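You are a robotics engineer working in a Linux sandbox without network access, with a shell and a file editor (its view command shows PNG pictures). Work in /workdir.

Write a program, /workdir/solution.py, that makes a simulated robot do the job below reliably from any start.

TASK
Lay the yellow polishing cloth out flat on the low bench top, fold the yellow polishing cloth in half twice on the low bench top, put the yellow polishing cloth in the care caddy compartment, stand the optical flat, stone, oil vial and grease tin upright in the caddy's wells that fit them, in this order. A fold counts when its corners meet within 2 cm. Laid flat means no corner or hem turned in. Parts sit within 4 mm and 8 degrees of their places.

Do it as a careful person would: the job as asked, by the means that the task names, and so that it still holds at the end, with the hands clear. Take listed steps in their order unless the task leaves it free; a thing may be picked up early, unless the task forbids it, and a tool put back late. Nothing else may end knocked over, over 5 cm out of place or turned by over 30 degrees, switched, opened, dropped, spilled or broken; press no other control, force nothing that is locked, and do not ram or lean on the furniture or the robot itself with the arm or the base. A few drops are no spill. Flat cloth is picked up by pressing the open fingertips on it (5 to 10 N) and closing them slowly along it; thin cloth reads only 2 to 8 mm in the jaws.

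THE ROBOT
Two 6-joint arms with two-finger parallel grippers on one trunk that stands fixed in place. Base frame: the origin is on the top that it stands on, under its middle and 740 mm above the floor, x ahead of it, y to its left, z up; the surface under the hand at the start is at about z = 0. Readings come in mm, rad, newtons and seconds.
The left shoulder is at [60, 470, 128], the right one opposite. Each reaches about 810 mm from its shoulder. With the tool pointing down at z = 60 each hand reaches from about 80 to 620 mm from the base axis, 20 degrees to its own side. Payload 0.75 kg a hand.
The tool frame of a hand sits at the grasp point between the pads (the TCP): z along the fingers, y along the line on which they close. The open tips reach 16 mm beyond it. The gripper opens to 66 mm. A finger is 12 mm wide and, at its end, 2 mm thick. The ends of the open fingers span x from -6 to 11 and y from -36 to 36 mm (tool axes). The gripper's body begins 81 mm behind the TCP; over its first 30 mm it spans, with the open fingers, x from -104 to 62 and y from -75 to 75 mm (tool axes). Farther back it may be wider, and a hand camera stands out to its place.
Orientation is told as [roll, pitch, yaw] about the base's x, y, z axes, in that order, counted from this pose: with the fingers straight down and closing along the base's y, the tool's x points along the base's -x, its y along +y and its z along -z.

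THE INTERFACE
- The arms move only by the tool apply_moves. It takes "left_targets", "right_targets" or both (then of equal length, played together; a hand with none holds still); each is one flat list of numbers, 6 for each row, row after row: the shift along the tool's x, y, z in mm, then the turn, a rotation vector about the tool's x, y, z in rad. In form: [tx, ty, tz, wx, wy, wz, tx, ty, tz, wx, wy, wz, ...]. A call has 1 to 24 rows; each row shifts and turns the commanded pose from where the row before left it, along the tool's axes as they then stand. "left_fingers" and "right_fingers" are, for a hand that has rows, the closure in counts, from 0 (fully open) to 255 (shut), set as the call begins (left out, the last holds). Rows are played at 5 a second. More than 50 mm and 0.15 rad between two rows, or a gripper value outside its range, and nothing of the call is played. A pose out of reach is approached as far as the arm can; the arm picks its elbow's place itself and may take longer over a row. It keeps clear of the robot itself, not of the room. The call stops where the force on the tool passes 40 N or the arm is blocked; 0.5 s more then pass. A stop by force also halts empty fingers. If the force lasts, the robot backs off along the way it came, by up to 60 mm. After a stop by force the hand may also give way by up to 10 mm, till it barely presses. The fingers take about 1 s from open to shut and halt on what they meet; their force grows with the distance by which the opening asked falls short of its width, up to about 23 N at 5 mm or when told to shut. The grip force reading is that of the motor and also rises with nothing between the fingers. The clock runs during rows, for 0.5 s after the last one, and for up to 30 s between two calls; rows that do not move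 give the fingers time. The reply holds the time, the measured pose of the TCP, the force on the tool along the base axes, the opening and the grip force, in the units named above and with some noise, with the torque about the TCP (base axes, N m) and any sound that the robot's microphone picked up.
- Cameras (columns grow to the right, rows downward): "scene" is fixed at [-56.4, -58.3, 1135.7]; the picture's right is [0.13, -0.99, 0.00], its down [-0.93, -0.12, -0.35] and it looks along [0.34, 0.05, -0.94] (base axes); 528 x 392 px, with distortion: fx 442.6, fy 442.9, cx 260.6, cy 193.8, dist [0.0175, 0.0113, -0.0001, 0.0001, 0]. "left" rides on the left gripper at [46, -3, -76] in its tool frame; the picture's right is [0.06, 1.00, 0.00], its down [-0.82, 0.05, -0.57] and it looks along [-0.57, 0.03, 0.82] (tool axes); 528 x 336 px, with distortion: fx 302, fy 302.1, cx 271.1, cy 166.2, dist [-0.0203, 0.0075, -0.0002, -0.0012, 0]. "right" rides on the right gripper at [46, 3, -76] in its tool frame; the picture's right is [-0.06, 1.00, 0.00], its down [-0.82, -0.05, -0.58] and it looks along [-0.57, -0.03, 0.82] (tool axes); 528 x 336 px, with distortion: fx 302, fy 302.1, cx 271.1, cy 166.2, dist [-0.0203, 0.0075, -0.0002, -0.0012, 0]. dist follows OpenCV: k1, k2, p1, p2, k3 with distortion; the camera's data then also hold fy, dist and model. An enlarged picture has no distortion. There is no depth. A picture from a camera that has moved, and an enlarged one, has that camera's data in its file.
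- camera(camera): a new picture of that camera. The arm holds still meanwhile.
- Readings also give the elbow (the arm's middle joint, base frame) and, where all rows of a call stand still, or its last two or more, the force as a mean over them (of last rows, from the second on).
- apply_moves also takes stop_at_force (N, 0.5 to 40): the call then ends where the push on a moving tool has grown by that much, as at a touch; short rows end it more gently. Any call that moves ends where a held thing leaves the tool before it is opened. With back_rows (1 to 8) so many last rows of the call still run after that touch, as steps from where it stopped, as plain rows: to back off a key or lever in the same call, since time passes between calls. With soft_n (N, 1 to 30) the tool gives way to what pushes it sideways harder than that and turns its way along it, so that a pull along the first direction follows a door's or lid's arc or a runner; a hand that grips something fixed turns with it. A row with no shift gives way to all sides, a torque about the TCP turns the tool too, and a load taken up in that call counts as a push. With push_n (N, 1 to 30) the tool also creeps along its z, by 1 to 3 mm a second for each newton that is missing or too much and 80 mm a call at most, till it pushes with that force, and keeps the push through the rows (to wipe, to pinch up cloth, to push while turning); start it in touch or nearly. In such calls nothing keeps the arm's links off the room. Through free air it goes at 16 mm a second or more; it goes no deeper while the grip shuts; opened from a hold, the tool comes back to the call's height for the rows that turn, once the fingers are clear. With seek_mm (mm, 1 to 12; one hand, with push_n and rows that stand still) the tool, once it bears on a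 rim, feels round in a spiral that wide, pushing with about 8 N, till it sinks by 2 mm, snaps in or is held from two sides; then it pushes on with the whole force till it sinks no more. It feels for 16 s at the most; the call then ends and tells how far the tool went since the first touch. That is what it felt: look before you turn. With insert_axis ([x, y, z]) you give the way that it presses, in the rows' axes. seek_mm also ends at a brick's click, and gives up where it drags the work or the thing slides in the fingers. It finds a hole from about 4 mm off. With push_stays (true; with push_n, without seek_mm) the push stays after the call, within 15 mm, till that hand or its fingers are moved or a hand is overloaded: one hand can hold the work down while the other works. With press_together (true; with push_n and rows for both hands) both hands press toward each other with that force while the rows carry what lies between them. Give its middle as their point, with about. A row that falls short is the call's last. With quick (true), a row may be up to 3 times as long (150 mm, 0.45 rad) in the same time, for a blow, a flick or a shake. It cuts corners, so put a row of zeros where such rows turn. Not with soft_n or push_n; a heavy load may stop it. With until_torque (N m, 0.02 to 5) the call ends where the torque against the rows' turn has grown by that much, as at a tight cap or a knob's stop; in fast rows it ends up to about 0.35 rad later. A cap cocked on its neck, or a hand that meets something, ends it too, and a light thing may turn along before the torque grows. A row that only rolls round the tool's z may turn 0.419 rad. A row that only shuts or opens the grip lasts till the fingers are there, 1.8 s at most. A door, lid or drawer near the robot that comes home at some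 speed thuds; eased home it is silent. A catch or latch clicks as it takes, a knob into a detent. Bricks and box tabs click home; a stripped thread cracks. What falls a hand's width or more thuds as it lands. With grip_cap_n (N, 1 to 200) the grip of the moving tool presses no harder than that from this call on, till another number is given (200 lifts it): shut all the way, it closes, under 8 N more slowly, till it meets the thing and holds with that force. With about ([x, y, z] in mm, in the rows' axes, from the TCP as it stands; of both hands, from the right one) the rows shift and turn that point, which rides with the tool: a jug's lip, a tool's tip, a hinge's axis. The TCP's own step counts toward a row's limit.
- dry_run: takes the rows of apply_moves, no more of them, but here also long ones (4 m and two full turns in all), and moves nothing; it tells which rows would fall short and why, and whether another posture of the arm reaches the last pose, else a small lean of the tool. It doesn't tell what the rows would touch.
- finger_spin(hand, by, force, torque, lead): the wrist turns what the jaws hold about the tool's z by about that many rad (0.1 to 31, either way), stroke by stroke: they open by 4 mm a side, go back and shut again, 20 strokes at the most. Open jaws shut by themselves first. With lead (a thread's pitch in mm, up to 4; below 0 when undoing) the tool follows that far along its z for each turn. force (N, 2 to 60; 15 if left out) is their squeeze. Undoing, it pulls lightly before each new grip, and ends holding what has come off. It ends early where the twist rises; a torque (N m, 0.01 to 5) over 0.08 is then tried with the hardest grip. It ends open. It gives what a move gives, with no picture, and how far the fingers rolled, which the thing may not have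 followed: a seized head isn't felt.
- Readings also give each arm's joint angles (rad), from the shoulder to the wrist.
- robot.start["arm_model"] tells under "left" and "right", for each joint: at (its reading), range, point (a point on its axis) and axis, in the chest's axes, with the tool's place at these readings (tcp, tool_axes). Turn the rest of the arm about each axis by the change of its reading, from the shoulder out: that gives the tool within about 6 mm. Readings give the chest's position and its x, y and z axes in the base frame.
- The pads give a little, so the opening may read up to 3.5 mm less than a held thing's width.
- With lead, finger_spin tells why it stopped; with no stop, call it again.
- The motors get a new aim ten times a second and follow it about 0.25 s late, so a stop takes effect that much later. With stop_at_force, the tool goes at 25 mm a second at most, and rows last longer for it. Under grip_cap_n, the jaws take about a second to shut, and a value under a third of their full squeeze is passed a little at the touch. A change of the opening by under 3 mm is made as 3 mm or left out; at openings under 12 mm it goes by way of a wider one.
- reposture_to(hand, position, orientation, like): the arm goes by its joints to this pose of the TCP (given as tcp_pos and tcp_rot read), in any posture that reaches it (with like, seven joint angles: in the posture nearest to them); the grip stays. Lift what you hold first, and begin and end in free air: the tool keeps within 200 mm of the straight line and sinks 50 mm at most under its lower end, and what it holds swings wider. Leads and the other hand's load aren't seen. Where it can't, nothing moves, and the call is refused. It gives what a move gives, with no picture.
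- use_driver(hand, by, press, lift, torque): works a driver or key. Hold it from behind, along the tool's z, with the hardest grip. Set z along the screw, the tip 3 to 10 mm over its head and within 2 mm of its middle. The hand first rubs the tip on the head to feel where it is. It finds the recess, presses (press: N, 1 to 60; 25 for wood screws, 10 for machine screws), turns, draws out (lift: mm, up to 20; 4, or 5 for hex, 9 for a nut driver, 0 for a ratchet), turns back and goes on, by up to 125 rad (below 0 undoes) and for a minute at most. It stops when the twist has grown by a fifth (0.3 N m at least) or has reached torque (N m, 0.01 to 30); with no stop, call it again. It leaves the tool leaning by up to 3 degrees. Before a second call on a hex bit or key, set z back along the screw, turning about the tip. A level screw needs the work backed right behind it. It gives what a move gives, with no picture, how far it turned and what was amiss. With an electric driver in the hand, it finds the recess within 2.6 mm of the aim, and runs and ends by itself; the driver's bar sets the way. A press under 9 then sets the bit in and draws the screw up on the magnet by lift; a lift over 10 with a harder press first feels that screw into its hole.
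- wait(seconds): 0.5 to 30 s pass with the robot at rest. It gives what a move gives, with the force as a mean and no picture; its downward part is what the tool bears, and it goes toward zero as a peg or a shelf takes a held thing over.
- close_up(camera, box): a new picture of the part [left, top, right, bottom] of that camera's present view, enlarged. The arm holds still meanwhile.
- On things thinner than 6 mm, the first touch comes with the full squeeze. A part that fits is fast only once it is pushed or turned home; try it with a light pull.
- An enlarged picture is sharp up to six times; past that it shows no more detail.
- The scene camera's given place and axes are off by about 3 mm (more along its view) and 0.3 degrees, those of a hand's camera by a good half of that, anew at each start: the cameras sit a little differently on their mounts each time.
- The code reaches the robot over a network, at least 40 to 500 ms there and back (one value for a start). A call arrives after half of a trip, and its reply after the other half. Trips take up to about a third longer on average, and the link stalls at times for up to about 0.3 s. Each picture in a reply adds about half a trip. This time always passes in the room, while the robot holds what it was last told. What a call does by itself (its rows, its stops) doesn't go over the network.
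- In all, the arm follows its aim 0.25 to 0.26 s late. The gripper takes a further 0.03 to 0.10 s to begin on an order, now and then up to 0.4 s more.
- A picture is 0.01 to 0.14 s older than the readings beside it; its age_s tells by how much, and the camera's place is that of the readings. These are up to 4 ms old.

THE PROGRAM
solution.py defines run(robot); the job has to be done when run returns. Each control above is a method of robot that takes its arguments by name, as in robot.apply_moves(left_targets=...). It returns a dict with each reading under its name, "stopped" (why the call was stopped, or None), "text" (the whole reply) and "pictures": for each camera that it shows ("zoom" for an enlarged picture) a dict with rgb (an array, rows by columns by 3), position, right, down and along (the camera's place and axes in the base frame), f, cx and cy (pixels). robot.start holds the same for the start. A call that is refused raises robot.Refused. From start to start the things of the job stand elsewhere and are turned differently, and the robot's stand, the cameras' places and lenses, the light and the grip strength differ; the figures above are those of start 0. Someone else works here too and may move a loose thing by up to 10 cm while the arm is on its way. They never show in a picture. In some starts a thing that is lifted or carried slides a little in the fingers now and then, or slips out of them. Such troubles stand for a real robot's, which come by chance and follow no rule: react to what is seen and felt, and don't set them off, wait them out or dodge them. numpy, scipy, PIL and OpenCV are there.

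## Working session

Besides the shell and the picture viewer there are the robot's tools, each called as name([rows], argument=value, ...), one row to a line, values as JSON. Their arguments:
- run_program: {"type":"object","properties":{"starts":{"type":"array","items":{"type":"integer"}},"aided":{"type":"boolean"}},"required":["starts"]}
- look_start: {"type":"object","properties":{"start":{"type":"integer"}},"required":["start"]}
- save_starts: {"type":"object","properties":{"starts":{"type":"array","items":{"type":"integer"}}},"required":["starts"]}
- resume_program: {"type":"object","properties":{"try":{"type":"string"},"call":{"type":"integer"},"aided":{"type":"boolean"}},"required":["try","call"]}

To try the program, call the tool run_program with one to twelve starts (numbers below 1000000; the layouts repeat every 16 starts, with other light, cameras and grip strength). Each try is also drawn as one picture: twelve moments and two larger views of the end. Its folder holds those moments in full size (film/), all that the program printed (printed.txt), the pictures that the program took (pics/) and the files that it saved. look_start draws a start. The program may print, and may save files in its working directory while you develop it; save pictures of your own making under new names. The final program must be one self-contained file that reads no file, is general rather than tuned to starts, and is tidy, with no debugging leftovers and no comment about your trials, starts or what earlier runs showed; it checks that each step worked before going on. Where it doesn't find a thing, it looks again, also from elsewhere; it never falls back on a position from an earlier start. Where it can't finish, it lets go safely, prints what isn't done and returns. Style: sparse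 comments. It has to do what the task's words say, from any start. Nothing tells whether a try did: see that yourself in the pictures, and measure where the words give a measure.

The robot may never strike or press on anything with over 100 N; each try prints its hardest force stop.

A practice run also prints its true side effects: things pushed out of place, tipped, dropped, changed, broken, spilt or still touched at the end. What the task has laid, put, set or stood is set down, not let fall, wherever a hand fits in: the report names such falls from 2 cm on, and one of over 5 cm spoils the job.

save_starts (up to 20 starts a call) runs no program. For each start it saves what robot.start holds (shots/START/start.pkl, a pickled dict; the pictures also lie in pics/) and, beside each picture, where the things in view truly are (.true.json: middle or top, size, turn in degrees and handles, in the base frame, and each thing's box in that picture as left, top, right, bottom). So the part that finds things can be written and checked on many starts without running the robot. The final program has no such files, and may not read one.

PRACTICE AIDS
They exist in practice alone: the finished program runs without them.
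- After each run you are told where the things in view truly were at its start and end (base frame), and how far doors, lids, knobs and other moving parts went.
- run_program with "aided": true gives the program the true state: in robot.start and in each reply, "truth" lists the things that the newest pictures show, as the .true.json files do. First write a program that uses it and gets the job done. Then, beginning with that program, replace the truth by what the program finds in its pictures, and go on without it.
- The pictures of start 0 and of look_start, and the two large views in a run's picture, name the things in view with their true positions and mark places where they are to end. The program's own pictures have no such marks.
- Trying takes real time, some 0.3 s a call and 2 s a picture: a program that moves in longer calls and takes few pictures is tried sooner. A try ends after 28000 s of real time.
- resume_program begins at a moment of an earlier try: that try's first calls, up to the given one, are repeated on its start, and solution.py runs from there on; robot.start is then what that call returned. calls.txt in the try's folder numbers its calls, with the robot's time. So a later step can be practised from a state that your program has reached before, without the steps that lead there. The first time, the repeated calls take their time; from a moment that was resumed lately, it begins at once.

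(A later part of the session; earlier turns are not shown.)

```bash
cd /workdir; cat src/10_rig.py src/20_see.py
```

```text
# ---------------------------------------------------------------- motion and looking

class Rig:
    def __init__(self, robot):
        self.robot = robot
        self.state = dict(robot.start)
        chest = np.array(self.state["chest position"], float)
        self.arm = {h: Arm(robot.start["arm_model"][h], chest) for h in HANDS}
        self.scene = self.picture("scene")
        self.speckles = None
        self.mount_error = {h: np.zeros(3) for h in HANDS}

    def call(self, name, **args):
        reply = getattr(self.robot, name)(**args)
        self.state.update({k: v for k, v in reply.items() if k != "pictures"})
        return reply

    def reading(self, hand):
        R = Rotation.from_euler("xyz", self.state[hand + "_tcp_rot"]).as_matrix() @ DOWN_AXES
        return pose(self.state[hand + "_tcp_pos"], R)

    def where(self, hand):
        return self.arm[hand].true(self.reading(hand))

    def width(self, hand):
        return self.state[hand + "_grip_width"]

    def force(self, hand):
        return np.array(self.state[hand + "_wrist_force"], float)

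    def picture(self, camera):
        return View(self.call("camera", camera=camera)["pictures"][camera])

    def zoom(self, points):
        """A close-up of the scene camera that holds these points."""
        uv = self.scene.project(points)
        size = vec(self.scene.w, self.scene.h)
        half = size / 2 * np.clip((np.ptp(uv, axis=0) / size).max() + 0.01, 1 / 6, 1.0)
        mid = np.clip((uv.min(0) + uv.max(0)) / 2, half, size - half)
        box = [int(round(b)) for b in (*(mid - half), *(mid + half))]
        return View(self.call("close_up", camera="scene", box=box)["pictures"]["zoom"])

    def tiles(self, lo, hi, span=330.0):
        """Close-ups that cover this part of the bench, each about span mm wide."""
        size = vec(self.scene.w, self.scene.h)
        uv = self.scene.project(np.dstack([Grid(lo, np.add(hi, 20), 20).points()] * 2)[..., :3] * [1, 1, 0]).reshape(-1, 2)
        uv = uv[((uv > 0) & (uv < size)).all(1)]
        mid = at(np.add(lo, hi) / 2, 0)
        box = size * np.clip(span * self.scene.K[0, 0] / norm(mid - self.scene.eye) / size[0], 1 / 6, 1.0)
        counts = np.maximum(1, np.ceil((np.ptp(uv, axis=0) - 0.1 * box) / (0.9 * box))).astype(int)
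        slack = np.minimum(np.ptp(uv, axis=0) - box, 0) / 2
        starts = [np.linspace(uv[:, k].min() + slack[k], uv[:, k].max() - box[k] - slack[k], counts[k]) for k in (0, 1)]
        views = []
        for corner in ((u, v) for v in starts[1] for u in starts[0]):
            corner = np.clip(corner, 0, size - box)
            if ((uv > corner + 0.08 * box) & (uv < corner + 0.92 * box)).all(1).any():
                edges = [int(round(b)) for b in (*corner, *(corner + box))]
                views.append(View(self.call("close_up", camera="scene", box=edges)["pictures"]["zoom"]))
        return views

    def sight_fingers(self, hand):
        """Finds how the hand's camera truly sits, from where it sees the fingers' edges."""
        view = self.picture(hand)
        view.T = inv(self.reading(hand)) @ view.T
        P, D, half = [], [], self.width(hand) / 2 + 0.65
        for s in (-1, 1):
            rim = np.array([[14.1, half + 14.1, -14], [7.8, half + 2.1, 16], [7.8, half, 16],
                            [-2.1, half, 16], [-9.6, half + 1.2, -14]]) * [1, s, 1]
            for a, b in (rim[0:2], rim[2:4], rim[3:5]):
                marks = np.linspace(0.12, 0.88, 12)
                P += [a + (b - a) * t for t in marks]
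                D += [s * unit(b - a)] * len(marks)
        P, D = np.array(P), np.array(D)
        x, share = fit_edges([view], lambda x, _: (P + x, D, np.tile(np.eye(3), (len(P), 1, 1))),
                             [0, 0, 0], [2, 2, 2], (5, 3, 1.5, 1), darker=True)
        if share > 0.7:
            self.mount_error[hand] = x
        return share > 0.7

    def look(self, hand, learn=True):
        """A picture of the hand's camera, placed where it truly is."""
        view = self.picture(hand)
        T, arm = self.reading(hand), self.arm[hand]
        view.mount = shifted(inv(T) @ view.T, -self.mount_error[hand])
        view.T = arm.true(T) @ view.mount
        view.fixed = bool(learn) and self.speckles is not None and self.locate(view, T, arm)
        view.T = arm.true(T) @ view.mount
        return view

    def locate(self, view, T, arm):
        x = arm.sensitivity(T) @ arm.fit
        for reach in (32, 8, 3) if arm.uncertainty(T) > 2.5 else (10, 3):
            m = self.speckles.matches(view, reach)
            if len(m) >= 12 and reach > 8:
                agree = cv2.estimateAffine2D(m[:, :2].copy(), m[:, 2:].copy(), ransacReprojThreshold=2.0)[1]
                m = m[agree.ravel() > 0]
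            if len(m) < 12:
                return False
            uv = view.project(np.c_[m[:, :2], np.zeros(len(m))])

            def misses(x):
                view.T = pose(T[:3, 3] + x[:3], turn(x[3:]) @ T[:3, :3]) @ view.mount
                return np.r_[((view.on_level(uv)[:, :2] - m[:, 2:]) / 0.4).ravel(), x[:3] / 15, x[3:] / 0.1]

            fit = optimize.least_squares(misses, x, loss="soft_l1", x_scale=[1, 1, 1, 0.01, 0.01, 0.01])
            x = fit.x
            misses(x)
        return len(m) >= 25 and arm.learn(T, x, 2 * np.linalg.inv(fit.jac.T @ fit.jac))

    def play(self, paths, fingers=None, **options):
        """Plays equally long lists of poses, one row each; returns why it stopped, if it did."""
        rows = {}
        for hand, path in paths.items():
            last, rows[hand] = self.reading(hand), []
            for T in path:
                if T is not None and self.arm[hand].margin(T) < -0.15:
                    raise Failed("the %s hand cannot reach %s" % (hand, T[:3, 3].round()))
                T = last if T is None else self.arm[hand].read(T)
                D = inv(last) @ T
                rows[hand].append([*D[:3, 3], *turn_of(D[:3, :3])])
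                last = T
        for i in range(0, len(next(iter(rows.values()))), 24):
            args = {h + "_targets": [round(float(x), 5) for r in rows[h][i:i + 24] for x in r] for h in rows}
            for hand, opening in (fingers or {}).items():
                args[hand + "_fingers"] = int(np.clip(round(255 * (1 - opening / FULL_OPEN)), 0, 255))
            stopped = self.call("apply_moves", **args, **options)["stopped"]
            if stopped:
                return stopped
        return None

    def follow(self, ways, step=40.0, twist=0.13, fingers=None, **options):
        """Moves through way points (equally many for each hand) at up to step mm a row."""
        last = {h: self.where(h) for h in ways}
        paths = {h: [] for h in ways}
        for goals in zip(*ways.values()):
            goals = dict(zip(ways, goals))
            gaps = [inv(last[h]) @ goals[h] for h in ways]
            n = max(1, *(math.ceil(max(norm(D[:3, 3]) / step, norm(turn_of(D[:3, :3])) / twist)) for D in gaps))
            for h in ways:
                paths[h] += [between(last[h], goals[h], (i + 1) / n) for i in range(n)]
            last = goals
        return self.play(paths, fingers, **options)

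    def lower(self, goals, heights, **options):
        """Comes down on the goals in stages, aiming anew each time, as the joints lag."""
        for z in heights:
            stopped = self.follow({h: [shifted(T, z * UP)] for h, T in goals.items()}, 13.0, **options)
            if stopped:
                return stopped
        return None

    def grip(self, openings, rows=5, **options):
        return self.play({h: [None] * rows for h in openings}, openings, **options)

    def swing(self, hand, A, B, count=12):
        """Way points from A to B that turn about the shoulder and keep the wrist within its range."""
        arm = self.arm[hand]
        c = at(arm.shoulder, 0)
        spin = lambda angle: pose(c - turn([0, 0, angle]) @ c, turn([0, 0, angle]))
        ends = []
        for T in (A, B):
            angle = bearing(T[:3, 3] - arm.hand * T[:3, 2] - c)
            roll = arm.side * arm.inverse(T)[0][5]
            ends.append((angle, roll, spin(-angle) @ T @ pose(0, turn([0, 0, -roll]))))
        (a, r, A0), (b, s, B0) = ends
        return [spin(a + (b - a) * t) @ between(A0, B0, t) @ pose(0, turn([0, 0, r + (s - r) * t]))
                for t in np.linspace(0, 1, count + 1)[1:]]

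    def within_reach(self, hand, T):
        """The pose, drawn toward the shoulder if it lies too far out."""
        arm = self.arm[hand]
        w = T[:3, 3] - arm.hand * T[:3, 2] - arm.shoulder
        most = (arm.upper + arm.fore) * math.cos(0.19)
        if norm(w) <= most:
            return T
        flat = math.hypot(w[0], w[1])
        return shifted(T, at(w, 0) * (math.sqrt(max(most ** 2 - w[2] ** 2, 1.0)) / flat - 1))

    def travel(self, goals, height=150.0, step=44.0, fingers=None):
        """Up to the height, across, and down to the goals; two hands keep a gap while they turn."""
        ways, last = {}, {}
        for hand, B in goals.items():
            ends = [{h: self.where(h) for h in HANDS}, {**{h: self.where(h) for h in HANDS}, **goals}]
            high = []
            for end in ends:
                gap = at(end[hand][:3, 3] - end[other(hand)][:3, 3], 0)
                aside = unit(gap) * np.clip((300 - norm(gap)) / 2, 0, 70) * (len(goals) > 1)
                high.append(shifted(end[hand], aside + UP * max(0.0, height - end[hand][2, 3])))
            A = ends[0][hand]
            far = norm((B - A)[:2, 3]) + 300 * norm(turn_of(A[:3, :3].T @ B[:3, :3])) > 15
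            way = [shifted(A, UP * (high[0] - A)[2, 3]), high[0]] + self.swing(hand, *high, count=6) if far else [A] * 8
            ways[hand] = [self.within_reach(hand, T) for T in way]
            last[hand] = [self.within_reach(hand, shifted(B, UP * (way[-1] - B)[2, 3] * far)), B]
        stopped = self.follow(ways, step, fingers=fingers)
        astray = any(norm(ways[h][-1][:3, 3] - self.where(h)[:3, 3]) > 60 for h in goals)
        stopped = stopped or astray or self.follow(last, step)
        if stopped or any(norm(B[:3, 3] - self.where(h)[:3, 3]) > 25 for h, B in goals.items()):
            raise Failed("a hand did not get to its place")

    def park(self, *hands):
        goals = {}
        for hand in hands or HANDS:
            arm = self.arm[hand]
            out = -1.05 * arm.side
            goals[hand] = pose(at(arm.shoulder + 290 * heading(out), 250), pointing_down(out))
        goals = {h: T for h, T in goals.items() if norm(T[:3, 3] - self.where(h)[:3, 3]) > 30}
        if goals:
            self.travel(goals, 200.0)


def tip_pose(tip, R):
    return pose(tip - R @ FINGER_END, R)


def tip_of(T):
    return apply(T, FINGER_END)


def leaning(yaw, lean):
    """Tool axes whose closing line stays level while the fingers lean toward the yaw."""
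    return pointing_down(yaw, heading(yaw)[:2] * lean)


def stretch_to(arm, tip, R, most=575.0):
    """The pose with its fingertips at tip, leaning away from the shoulder as far as reach demands."""
    out = unit(at(tip - arm.shoulder, 0))
    for extra in np.arange(0, 1.6, 0.02):
        T = tip_pose(tip, turn(np.cross(out, UP) * extra) @ R)
        if norm(T[:3, 3] - arm.hand * T[:3, 2] - arm.shoulder) <= most:
            break
    return T


# ---------------------------------------------------------------- finding things

BENCH = Grid((0, -760), (720, 640), 4.0)
CADDY_HALF = vec(115, 150)
CADDY_TOP, CADDY_FLOOR = 22.0, 5.0
TRAY_MID, TRAY_HALF = vec(0, -35), 108.4
WELLS = {"flat": (vec(-84.1, 112), 23.3), "stone": (vec(-21.3, 112), vec(10.5, 26.5)),
         "vial": (vec(30.5, 112), 15.3), "tin": (vec(88.4, 112), 19.3)}


def white_of(view):
    """The bench top's colour in this picture."""
    top = BENCH.warp(view, view.rgb)[20:140, 70:320].reshape(-1, 3).astype(float)
    top = top[top.min(1) > 40]
    top = top[np.ptp(top, axis=1) < 0.3 * top.mean(1)]
    if len(top) < 30:
        return np.full(3, 200.0)
    return np.median(top[top.mean(1) >= np.percentile(top.mean(1), 40)], axis=0)


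def colours(view, white):
    """Masks of the colours that the things have."""
    hue, sat, val = cv2.split(cv2.cvtColor((view.rgb / white).astype(np.float32), cv2.COLOR_RGB2HSV))
    band = lambda lo, hi: (hue - lo) % 360 < hi - lo
    return {"yellow": band(35, 66) & (sat > 0.42) & (val > 0.16),
            "wood": band(12, 35) & (sat > 0.3) & (sat < 0.7) & (val > 0.42),
            "green": band(95, 175) & (sat > 0.18) & (val > 0.12),
            "red": band(-20, 11) & (sat > 0.3) & (val > 0.2),
            "blue": band(200, 245) & (sat > 0.42) & (val > 0.12),
            "slate": (sat < 0.3) & (val > 0.4) & (val < 0.75),
            "dark": (val < 0.42) & (sat < 0.42),
            "light": (sat < 0.2) & (val > 0.72)}


def rectangle(mid, half):
    return np.asarray(mid, float) + np.array([[-1, -1], [1, -1], [1, 1], [-1, 1]]) * half


def circle(mid, radius, count=32):
    a = np.linspace(0, 2 * math.pi, count, endpoint=False)
    return np.asarray(mid, float) + radius * np.c_[np.cos(a), np.sin(a)]


def level(P, z=0.0):
    P = np.asarray(P, float)
    return np.concatenate([P[..., :2], np.full(P.shape[:-1] + (1,), z)], -1)


def flat_pose(x, y, yaw, z=0.0):
    return pose(vec(x, y, z), turn([0, 0, yaw]))


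def yaw_of(T):
    return bearing(T[:3, 0])


def along_outline(polygon, spacing=6.0, skip=3.0):
    """Points on a counter-clockwise polygon's sides, and the sides' outward normals."""
    points, normals = [], []
    for a, b in zip(polygon, np.roll(polygon, -1, 0)):
        d, length = unit(b - a), norm(b - a)
        marks = np.linspace(skip, length - skip, max(2, int(length / spacing))) if length > 3 * skip else [length / 2]
        points += [a + d * s for s in marks]
        normals += [(d[1], -d[0])] * len(marks)
    return np.array(points), np.array(normals)


def best_match(layers, reach, yaws):
    """The level pose at which painted patterns fit top views best; layers are (top view, paint(grid, pose))."""
    n = math.ceil(reach / BENCH.cell)
    patch = Grid(-np.full(2, n * BENCH.cell), np.full(2, (n + 0.5) * BENCH.cell), BENCH.cell)
    best = (-np.inf, None)
    for yaw in yaws:
        T = flat_pose(0, 0, yaw)
        score = sum(cv2.filter2D(top, -1, paint(patch, T).astype(np.float32), borderType=cv2.BORDER_CONSTANT)
                    for top, paint in layers)
        _, most, _, cell = cv2.minMaxLoc(score)
        if most > best[0]:
            best = (most, flat_pose(*BENCH.to_world(cell), yaw))
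    return best[0] * BENCH.cell ** 2, best[1]


def edge_offsets(view, uv, normals, reach, darker=False):
    """How far (px) along each normal the strongest edge lies, and how strong it is."""
    steps = np.arange(-reach - 1, reach + 1.01, 0.5)
    path = (uv[:, None] + normals[:, None] * steps[:, None]).astype(np.float32)
    profile = np.sqrt(cv2.remap(view.rgb.astype(np.float32), path[..., 0], path[..., 1], cv2.INTER_LINEAR))
    slope = ndimage.gaussian_filter1d(profile, 1.6, axis=1, order=1)
    strength = (np.maximum(-slope.sum(2), 0) / 1.7 if darker else np.linalg.norm(slope, axis=2))[:, 1:-1]
    steps = steps[1:-1]
    i = np.argmax(strength * np.exp(-0.5 * (steps / reach) ** 2), axis=1).clip(1, len(steps) - 2)
    a, b, c = (strength[np.arange(len(i)), i + k] for k in (-1, 0, 1))
    inside = ((path > 1) & (path < [view.w - 2, view.h - 2])).all((1, 2))
    peak = (b >= a) & (b >= c) & inside
    return steps[i] + 0.25 * ((a - c) / np.minimum(a - 2 * b + c, -1e-6)).clip(-2, 2), b * peak


def fit_edges(views, edges, x, spread, reaches, darker=False):
    """Moves the parameters x till edges(x, view) -> (points, tangents, shifts by x) lie on the pictures' edges.

    Returns them with the share of points that found their edge."""
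    start, x, share = np.array(x, float), np.array(x, float), 0.0
    for reach in reaches:
        rows, misses, total = [], [], 0
        for view in views:
            P, N, shift = edges(x, view)
            uv = view.project(P)
            keep = ((uv > 3) & (uv < [view.w - 4, view.h - 4])).all(1) & ((P - view.eye) @ view.T[:3, 2] > 20)
            if getattr(view, "hidden", None) is not None:
                keep[keep] = ~view.hidden[uv[keep, 1].astype(int), uv[keep, 0].astype(int)]
            if keep.sum() < 4:
                continue
            P, N, shift, uv = P[keep], N[keep], shift[keep], uv[keep]
            tangent = view.project(P + N) - uv
            n = tangent[:, ::-1] * [1, -1] / np.linalg.norm(tangent, axis=1, keepdims=True).clip(1e-6)
            scale = np.median(view.K[0, 0] / ((P - view.eye) @ view.T[:3, 2]))
            offset, strength = edge_offsets(view, uv, n, max(2.0, reach * scale), darker)
            slopes = np.stack([((view.project(P + 0.01 * shift[:, k]) - uv) * n).sum(1) / 0.01
                               for k in range(len(x))], 1)
            good = strength > 0.12
            rows.append(slopes[good] / scale)
            misses.append(offset[good] / scale)
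            total += len(P)
        if not rows or sum(map(len, misses)) < 8:
            return x, 0.0
        A, y, step = np.vstack(rows), np.concatenate(misses), np.zeros(len(x))
        for _ in range(6):
            w = 4 / (1 + ((y - A @ step) / max(0.4, reach / 4)) ** 2)
            step = np.linalg.solve(A.T @ (A * w[:, None]) + np.diag(1 / np.square(spread)),
                                   A.T @ (w * y) + (start - x) / np.square(spread))
        x += step
        share = (abs(y - A @ step) < 0.8).sum() / total
    return x, share


def well_outline(name):
    mid, size = WELLS[name]
    return rectangle(mid, size) if name == "stone" else circle(mid, size, 40)


def paint_caddy(grid, T, wood):
    place = lambda polygon: apply(T, level(polygon))
    holes = grid.fill(place(rectangle(TRAY_MID, TRAY_HALF)))
    for name in WELLS:
        grid.fill(place(well_outline(name)), holes)
    top = grid.fill(place(rectangle((0, 0), CADDY_HALF))) * (1.0 - holes)
    return 3 * top - holes if wood else holes - top


def guess_caddy(view, white):
    masks = colours(view, white)
    layers = [(BENCH.warp(view, masks[c].astype(np.float32), CADDY_TOP), lambda g, T, w=c == "wood": paint_caddy(g, T, w))
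              for c in ("wood", "green")]
    score, T = best_match(layers, 195, np.radians(np.arange(0, 360, 4)))
    return T if score > 20000 else None


def fit_rims(views, T, outlines, reaches, spread=(10, 10, 0.1)):
    """Fits the caddy's pose to the rims of these hollows."""
    P, N = (np.vstack(a) for a in zip(*(along_outline(o, 4.0, 2.0) for o in outlines)))
    P, D = level(P, CADDY_TOP), np.cross(UP, level(N))

    def edges(x, view):
        M = flat_pose(*x)
        Q = apply(M, P)
        return Q, D @ M[:3, :3].T, np.stack([Q * 0 + (1, 0, 0), Q * 0 + (0, 1, 0), np.cross(UP, Q - M[:3, 3])], 1)

    x, share = fit_edges(views, edges, [*T[:2, 3], yaw_of(T)], spread, reaches, darker=True)
    return flat_pose(*x), share


def fit_caddy(views, T, reaches=(9, 6, 3, 2, 1.5)):
    return fit_rims(views, T, [rectangle(TRAY_MID, TRAY_HALF)] + [well_outline(n) for n in WELLS], reaches)


class Outline:
    """The cloth's outline on the bench."""

    def __init__(self, view, white):
        self.grid = Grid((-40, -640), (740, 640), 1.0)
        yellow = self.grid.warp(view, colours(view, white)["yellow"].astype(np.float32), 2.0) > 0.5
        mask = cv2.morphologyEx(yellow.astype(np.uint8), cv2.MORPH_CLOSE, disc(2))
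        contours = cv2.findContours(mask, cv2.RETR_EXTERNAL, cv2.CHAIN_APPROX_NONE)[0]
        contour = max(contours, key=cv2.contourArea, default=None)
        self.area = 0.0 if contour is None else cv2.contourArea(contour)
        if self.area < 500:
            return
        self.mask = cv2.drawContours(np.zeros_like(mask), [contour], 0, 1, -1)
        P = ndimage.gaussian_filter1d(self.grid.to_world(contour[:, 0]), 1.0, axis=0, mode="wrap")
        P = np.vstack([P, P[:1]])[::1 if cv2.contourArea(P.astype(np.float32), True) > 0 else -1]
        run = np.r_[0, np.cumsum(np.linalg.norm(np.diff(P, axis=0), axis=1))]
        self.points = np.c_[tuple(np.interp(np.arange(0, run[-1]), run, P[:, k]) for k in (0, 1))]
        self.mid = self.grid.to_world(np.argwhere(self.mask).mean(0)[::-1])

    def covers(self, P):
        return self.grid.sample(self.mask, P) > 0.5

    def angles(self, near, far):
        """The inner angle at each point, between the stretches from near to far mm on either side."""
        a, b = (np.roll(self.points, k * far, 0) - np.roll(self.points, k * near, 0) for k in (-1, 1))
        return (np.arctan2(b[:, 1], b[:, 0]) - np.arctan2(a[:, 1], a[:, 0])) % (2 * math.pi), a, b

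    def straight(self, i, way, slack=6.0):
        """How far the outline runs straight from point i."""
        P = np.roll(self.points, -i, 0)
        P = (P if way > 0 else np.roll(P[::-1], 1, 0)) - P[0]
        length = 0.0
        for k in range(20, min(len(P) // 2, 460), 4):
            d = unit(P[k])
            if abs(P[:k] @ [d[1], -d[0]]).max() > slack + 0.015 * k:
                break
            length = norm(P[k])
        return length

    def tips(self):
        """The outline's convex corners."""
        close, wide = self.angles(0, 9)[0], self.angles(0, 24)[0]
        sides, a, b = self.angles(5, 30)
        bend = close + wide
        found = []
        for i in np.flatnonzero((bend == ndimage.minimum_filter1d(bend, 41, mode="wrap")) & (wide < 2.5)):
            inward = turn([0, 0, sides[i] / 2])[:2, :2] @ unit(a[i])
            found.append({"at": self.points[i], "index": i, "angle": sides[i], "blunt": close[i] - sides[i],
                          "inward": inward, "ahead": self.straight(i, 1), "behind": self.straight(i, -1)})
        return found

    def hold_near(self, tip, toward, span):
        """Where fingers span mm apart, closing across the direction toward, find cloth near this tip."""
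        side, offsets = vec(-toward[1], toward[0]), np.arange(-90.0, 91.0)
        for inset in range(14, 62, 2):
            line = tip + inset * toward + offsets[:, None] * side
            room = ndimage.minimum_filter1d(self.covers(line).astype(np.uint8), int(span) + 4) > 0
            room &= abs(offsets) < span / 2 + 14
            if room.any():
                return line[room][np.argmin(abs(offsets[room]))]
        return tip + 40 * toward
```

```bash
cd /workdir; cat src/30_job.py src/40_cloth.py exp/dbg.py
```

```text
# ---------------------------------------------------------------- the bench and the caddy

BODY = np.array([[x, y, z] for x in (-104, -50, 0, 62) for y in (-75, 0, 75) for z in (-81, -111)], float)


def hand_points(T, opening):
    """Points on the fingers and the gripper's body."""
    depth = np.array([0, 8, 16, 28, 45, 70.0])
    fingers = [[x + 0.12 * d * np.sign(x), s * (opening / 2 + t * (2 + 0.42 * d)), FINGER_END[2] - d]
               for d in depth for x in (-6, 11) for s in (-1, 1) for t in (0, 1)]
    return apply(T, fingers), apply(T, BODY)


def ease(arm, poses):
    """How comfortably the arm takes all these poses; below 0 it may not."""
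    margin = min(arm.margin(T) for T in poses)
    return min(margin, 0.05 + 0.2 * margin, 0.11)


class Bench:
    def __init__(self, rig):
        self.rig = rig
        self.white = white_of(rig.scene)
        self.caddy = None

    def overview(self):
        self.rig.park()
        self.rig.scene = self.rig.picture("scene")
        return self.rig.scene

    def find_caddy(self):
        rig = self.rig
        guess = guess_caddy(self.overview(), self.white)
        if guess is not None:
            T, share = fit_caddy([rig.zoom(apply(guess, level(rectangle((0, 0), CADDY_HALF + 15), CADDY_TOP)))], guess)
            log("caddy", T[:2, 3], math.degrees(yaw_of(T)), share)
            if share > 0.35:
                self.caddy = T
                return T
        raise Failed("the caddy is not to be seen")

    def hitches(self):
        """Stretches of wall that the fingers can grip, as (middle, outward bearing, thickness) in the caddy's frame."""
        wall = CADDY_HALF[0] - TRAY_HALF
        for s in np.arange(-84.0, 85.0, 12.0):
            yield vec(s, wall / 2 - CADDY_HALF[1]), -math.pi / 2, wall
            for side in (-1, 1):
                yield vec(side * (CADDY_HALF[0] - wall / 2), TRAY_MID[1] + s), math.pi / 2 * (1 - side), wall
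        for mid, size in WELLS.values():
            rim = mid[1] + np.max(size)
            yield vec(mid[0], (rim + CADDY_HALF[1]) / 2), math.pi / 2, CADDY_HALF[1] - rim

    def plan_tow(self, start, goal):
        way, best = unit(goal[:2, 3] - start[:2, 3]), (-np.inf,)
        for mid, outward, wall in self.hitches():
            pull = unit(start[:2, :2] @ mid) @ way
            if abs(pull) < 0.9:
                continue
            for hand, side, lean in ((h, s, k) for h in HANDS for s in (-1, 1) for k in np.arange(-0.6, 0.61, 0.15)):
                grip = tip_pose(at(mid, CADDY_TOP - 10), leaning(outward + side * math.pi / 2, lean))
                poses = [start @ grip, shifted(start @ grip, 50 * UP), goal @ grip, shifted(goal @ grip, 50 * UP)]
                comfort = ease(self.rig.arm[hand], poses)
                score = 5 * comfort - math.acos(abs(pull)) + 0.3 * (pull > 0) - 0.2 * abs(lean)
                if comfort > 0 and score > best[0]:
                    best = (score, hand, grip, wall)
        return best[1:]

    def slide_caddy(self, goal, within=12.0):
        rig = self.rig
        for _ in range(5):
            start = self.caddy
            if norm(goal[:2, 3] - start[:2, 3]) < within:
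                return
            for share in (1.0, 0.75, 0.5, 0.25):
                end = between(start, goal, share)
                plan = self.plan_tow(start, end)
                if plan:
                    break
            else:
                break
            hand, grip, wall = plan
            opening = wall + 16
            rig.travel({hand: shifted(start @ grip, 55 * UP)}, fingers={hand: FULL_OPEN})
            view = rig.look(hand)
            seen, share = fit_caddy([view], start, (5, 3, 2))
            log("tow", hand, grip[:3, 3], seen[:2, 3] - start[:2, 3], share)
            if share > 0.3 and norm(seen[:2, 3] - start[:2, 3]) < 8:
                T = start @ grip
                rig.lower({hand: T}, (30, 17, 0), fingers={hand: opening})
                rig.grip({hand: 0}, 3)
                log("  grip", rig.width(hand), wall, rig.where(hand)[:3, 3] - T[:3, 3])
                if abs(rig.width(hand) - wall) < 5:
                    stop = rig.follow({hand: [end @ grip]}, 16)
                    log("  towed", stop, rig.where(hand)[:3, 3] - (end @ grip)[:3, 3], rig.force(hand), rig.width(hand))
                    rig.follow({hand: [end @ grip]}, 16)
                rig.grip({hand: opening}, 3)
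                rig.follow({hand: [shifted(rig.where(hand), 50 * UP)]}, 20)
            self.find_caddy()
        if norm(goal[:2, 3] - self.caddy[:2, 3]) > 3 * within:
            raise Failed("the caddy could not be slid")


# ---------------------------------------------------------------- the cloth

SIDE = 313.0
PINCH = 48.0


class Cloth:
    def __init__(self, bench, left_limit):
        self.bench, self.rig = bench, bench.rig
        self.left_limit = left_limit
        self.outline = None

    def look(self):
        rough = Outline(self.bench.overview(), self.bench.white)
        if rough.area < 5000:
            raise Failed("the cloth is not to be seen")
        self.view = self.rig.zoom(np.vstack([level(rough.points + d, z) for d in (-20, 20) for z in (0, 10)]))
        self.outline = Outline(self.view, self.bench.white)
        return self.outline

    def pinch_pose(self, hand, spot, along, free=0.0, later=()):
        """The best pose to pinch a ridge that runs along this bearing, give or take free."""
        arm, best = self.rig.arm[hand], (-np.inf, None)
        for off in np.linspace(-free, free, 7 if free else 1):
            for yaw in (along + off, along + off + math.pi):
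                for lean in np.arange(-0.7, 0.71, 0.1):
                    T = tip_pose(at(spot, 0), leaning(yaw, lean))
                    comfort = ease(arm, [T, shifted(T, 50 * UP)])
                    score = 8 * comfort - 0.5 * abs(lean) - 0.4 * abs(off) - 0.15 * abs(arm.inverse(T)[0][5])
                    if comfort > 0 and score > best[0]:
                        best = (score, T)
        return best

    def pinch(self, goals, opening=PINCH):
        rig = self.rig
        rig.travel({h: shifted(T, 50 * UP) for h, T in goals.items()}, 130, fingers={h: opening for h in goals})
        rig.lower(goals, (20, 8))
        rig.play({h: [None] * 6 for h in goals}, push_n=7)
        rig.grip({h: 0 for h in goals}, 6, push_n=7)
        log("  pinch", [(h, tip_of(rig.where(h)) - tip_of(T), rig.width(h)) for h, T in goals.items()])
        stopped = rig.follow({h: [shifted(T, 35 * UP)] for h, T in goals.items()}, 12)
        log("  lifted", stopped, [(h, tip_of(rig.where(h))[2], rig.width(h)) for h, T in goals.items()])
        return not stopped and self.holds(goals)

    def holds(self, hands):
        return all(self.rig.width(h) > 0.7 for h in hands)

    def carry(self, ways, step=25.0, **options):
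        """Moves the fingertips through (place, tool axes) stations, leaning where reach demands it."""
        rig, paths = self.rig, {}
        for hand, stations in ways.items():
            arm, paths[hand] = rig.arm[hand], []
            last = pose(tip_of(rig.where(hand)), rig.where(hand)[:3, :3])
            for tip, R in stations:
                goal = pose(tip, R)
                for s in (0.25, 0.5, 0.75, 1.0):
                    M = between(last, goal, s)
                    paths[hand].append(stretch_to(arm, M[:3, 3], M[:3, :3]))
                last = goal
        stopped = rig.follow(paths, step, **options)
        if stopped:
            log("  carry", stopped)
        return not stopped and self.holds(ways)

    def let_go(self, hands, away=(0, 0, 0)):
        rig = self.rig
        rig.grip({h: 36 for h in hands}, 3)
        self.carry({h: [(tip_of(rig.where(h)) + 80 * UP + away, rig.where(h)[:3, :3])] for h in hands}, 20)

    def facing(self, hand, tip):
        return pointing_down(bearing(tip - self.rig.arm[hand].shoulder))

    def trail(self, hand, T, tail, head):
        """Lifts the cloth by one pinch and draws it out on the bench from tail to head."""
        if self.pinch({hand: T}):
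            start, way = tip_of(T), unit(at(head - tail, 0))
            reach = SIDE * math.sqrt(2)
            high = self.rig.arm[hand].shoulder + 470 * unit(at(tail - self.rig.arm[hand].shoulder[:2], 0))
            stations = [at(start + 0.3 * (high - start), 220), at(high, reach + 20), at(tail, reach - 20),
                        at(head, 50) - 50 * way, at(head, 12)]
            self.carry({hand: [(p, self.facing(hand, p)) for p in stations]}, 28)
        self.let_go([hand])

    def spread(self, goals, body, span):
        """Lifts the cloth by two pinches, and lays it down in the work space, its body trailing."""
        rig = self.rig
        if self.pinch(goals):
            tips = {h: tip_of(T) for h, T in goals.items()}
            line = bearing(tips["left"] - tips["right"])
            swing = turn([0, 0, wrap(math.pi / 2 - line)])
            way = -np.sign((swing @ at(body, 0))[0])
            now = norm(tips["left"] - tips["right"])
            mid = (tips["left"] + tips["right"]) / 2
            y = self.left_limit - max(span, SIDE - 30) / 2 - 25
            upright = {h: pointing_down(bearing(-T[:3, 0])) for h, T in goals.items()}

            def stations(places):
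                return {h: [(vec(x, y + s * width / 2, z), swing @ upright[h]) for x, z, width in places]
                        for h, s in zip(HANDS, (1, -1))}

            x = 320 - way * 140
            ok = self.carry({h: [(at(tips[h], 130), upright[h])] for h in HANDS}) and self.carry(stations([(x, 350, now)]))
            if ok:
                log("  up", now, span, norm(tip_of(rig.where("left")) - tip_of(rig.where("right"))), rig.force("left"), rig.force("right"))
                self.carry(stations([(x, 350, span)]), 10)
                log("  wide", norm(tip_of(rig.where("left")) - tip_of(rig.where("right"))), rig.force("left"), rig.force("right"))
                self.carry(stations([(x - way * 20, 290, span), (x + way * 230, 50, span), (x + way * 290, 10, span)]))
        self.let_go(HANDS)

    def pair_plan(self, a, b):
        shape = self.outline
        u = unit(b["at"] - a["at"])
        spots = [shape.hold_near(a["at"], u, PINCH), shape.hold_near(b["at"], -u, PINCH)]
        u = unit(spots[1] - spots[0])
        side = vec(-u[1], u[0])
        body = side * np.sign((shape.mid - spots[0]) @ side)
        best = (-np.inf,)
        for order in (spots, spots[::-1]):
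            poses = [self.pinch_pose(h, p, bearing(u)) for h, p in zip(HANDS, order)]
            score = poses[0][0] + poses[1][0] + unit(order[0] - order[1])[1]
            if score > best[0]:
                best = (score, {h: p[1] for h, p in zip(HANDS, poses)}, body, norm(spots[1] - spots[0]))
        return best[1:]

    def flatten_step(self, turn_no):
        shape = self.outline
        tips = shape.tips()
        square = lambda t: abs(t["angle"] - math.pi / 2) < 0.3 and t["blunt"] < 0.5
        length = max(norm(a["at"] - b["at"]) for a in tips for b in tips)
        options = []
        for a in tips:
            for b in tips:
                d = norm(a["at"] - b["at"])
                if a["index"] < b["index"] and SIDE - 35 < d < SIDE + 70:
                    edge = max(min(a["ahead"], b["behind"]), min(b["ahead"], a["behind"])) > d - 25
                    score = 2 * edge + square(a) + square(b) - abs(d - SIDE) / 40 - max(a["angle"], b["angle"]) / 2
                    options.append((score, a, b, d, edge))
        if turn_no >= 2:
            for score, a, b, d, edge in sorted(options, key=lambda o: -o[0]):
                plan = self.pair_plan(a, b)
                log(" pair", round(score, 2), a["at"], b["at"], round(d), edge, bool(plan))
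                if plan:
                    return self.spread(plan[0], plan[1], plan[2] + 5)
        choices = []
        for t in tips:
            spot = shape.hold_near(t["at"], t["inward"], PINCH)
            for hand in HANDS:
                score, T = self.pinch_pose(hand, spot, bearing(t["inward"]), 0.6)
                if T is not None:
                    fresh = min(norm(t["at"] - self.head), 250) / 100 if turn_no else -t["at"][1] / 100
                    choices.append((fresh + square(t) - t["angle"] - t["blunt"] + 0.3 * score + 0.3 * (hand == "right"), hand, T, t))
        _, hand, T, t = max(choices, key=lambda c: c[0])
        y = self.left_limit
        tail, self.head = (vec(330, y - 200), vec(470, y + 200)) if hand == "left" else (vec(170, y - 70), vec(470, y - 410))
        log(" single", hand, t["at"], t["angle"])
        self.trail(hand, T, tail, self.head)
import pickle, time
np.set_printoptions(precision=1, suppress=True, linewidth=200)
_log = open('log.txt', 'a')
def log(*a):
    print(*a, file=_log, flush=True)
def truth(rig):
    return {t['name'].split()[-1]: t for t in rig.state.get('truth', [])}
def dump(name, obj):
    pickle.dump(obj, open(name + '.pkl', 'wb'))
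def save(name, view):
    cv2.imwrite(name + '.png', (view.rgb if hasattr(view, 'rgb') else view)[..., ::-1])
def corners(rig):
    return np.array(truth(rig)['cloth']['own_corners'])
def calibrate(rig):
    rig.park()
    views = rig.tiles((60, -470), (620, 540))
    rig.speckles = Speckles(views, Grid((0, -560), (680, 600)))
    log('tiles', len(views)); dump('tiles', ([v.__dict__ for v in views], rig.scene.__dict__, truth(rig)))
    for h, sg in (('left', 1), ('right', -1)):
        for p, yaw, lean in (((400, 170, 120), -0.2, (0, 0)), ((260, 60, 90), -1.6, (0.1, -0.3)), ((200, 120, 120), -0.4, (-.2, .1))) if h == 'left' else (((180, -100, 110), 1.6, (0, 0)), ((260, 60, 100), 0.3, (0.1, 0.4)), ((230, -20, 90), 2.2, (0.3, 0.1))):
            T = pose(vec(*p), pointing_down(yaw, lean))
            rig.travel({h: T})
            before = rig.where(h)
            v = rig.look(h)
            log(h, v.fixed, rig.where(h)[:3, 3] - before[:3, 3], round(rig.arm[h].uncertainty(T),1))
        rig.park(h)
    dump('cal', ((rig.speckles.map, rig.speckles.known), {h: (rig.arm[h].fit, rig.arm[h].doubt) for h in HANDS}, rig.scene.__dict__))
def restore(rig, run):
    (m, k), fits, scene = pickle.load(open('/workdir/runs/%s/cal.pkl' % run, 'rb'))
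    rig.speckles = Speckles([], Grid((0, -560), (680, 600))); rig.speckles.map, rig.speckles.known = m, k
    for h in HANDS: rig.arm[h].fit, rig.arm[h].doubt = fits[h]
    rig.scene.__dict__.update(scene)
    if run.startswith('009'):
        for h,x in (('left',vec(1.0,2.0,0.4)),('right',vec(-0.3,-0.6,-0.6))):
            rig.mount_error[h]=x; rig.arm[h].fit[12:15]+=x/1.5
def box(c, a, b=None, zs=(0,)):
    b = a if b is None else b
    return np.array([[c[0] + i * a, c[1] + j * b, z] for i in (-1, 1) for j in (-1, 1) for z in zs])
def show(cloth, name):
    rig = cloth.rig; sh = cloth.outline
    g = Grid(sh.mid - 240, sh.mid + 240, 1.0)
    im = g.warp(cloth.view, cloth.view.rgb, 2)
    for t in sh.tips():
        c = tuple(g.to_cell(t['at']).astype(int).tolist()); cv2.circle(im, c, 5, (255, 0, 0), 1)
    if truth(rig):
        C = corners(rig)
        for k, c in enumerate(C): cv2.drawMarker(im, tuple(g.to_cell(c).astype(int).tolist()), (0, 0, 255), cv2.MARKER_CROSS, 9, 2)
        log(name, C.astype(int).tolist(), 'sides', np.linalg.norm(C - np.roll(C, -1, 0), axis=1), truth(rig)['cloth']['lies_open'], 'top', truth(rig)['cloth']['top_z'])
    log(name, 'area', round(sh.area), 't', rig.state['time_s'], 'call', rig.calls)
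    save(name, im[::-1, ::-1])
    dump(name, (cloth.view.__dict__, cloth.bench.white, truth(rig)))
_call = Rig.call
def _counted(self, name, **a):
    self.calls = getattr(self, 'calls', 0) + 1
    return _call(self, name, **a)
Rig.call = _counted
def true_left_limit(rig):
    T = truth(rig); b = T['board']
    ys = [apply(flat_pose(*b['centre'][:2], math.radians(b['yaw'])), level(rectangle((0, 0), vec(130, 40))))[:, 1].min()]
    ys += [T[n]['centre'][1] - 38 for n in ('flat', 'stone', 'vial', 'tin') if n in T]
    return min(170, min(ys) - 15)
_play = Rig.play
def _checked(self, paths, fingers=None, **o):
    s = _play(self, paths, fingers, **o)
    for h, p in paths.items():
        if p[-1] is not None and not s and norm(p[-1][:3, 3] - self.where(h)[:3, 3]) > 30:
            log('SHORT', h, p[-1][:3, 3], self.where(h)[:3, 3], 'call', self.calls, [l for l in self.state['text'].split('\n') if not l.startswith(('left', 'right', 'chest', 'time', 'truth'))][:3])
    return s
Rig.play = _checked
def variant():
    L=eval(open('/workdir/exp/var.txt').read())
    if isinstance(L,dict): return L
    k=int(open('/workdir/exp/count.txt').read()); open('/workdir/exp/count.txt','w').write(str(k+1))
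    V={**L[0],**L[k%len(L)]}; log(V); return V
def rect(cloth,name):
    sh=cloth.look(); show(cloth,name)
    r=cv2.minAreaRect(sh.points.astype(np.float32)); log('rect',np.r_[r[0],r[1],r[2]]); return r
def st(rig,name):
    rig.picture('scene'); log('  ',name,corners(rig).astype(int).tolist(),[rig.width(h) for h in HANDS],[tip_of(rig.where(h)) for h in HANDS])
```

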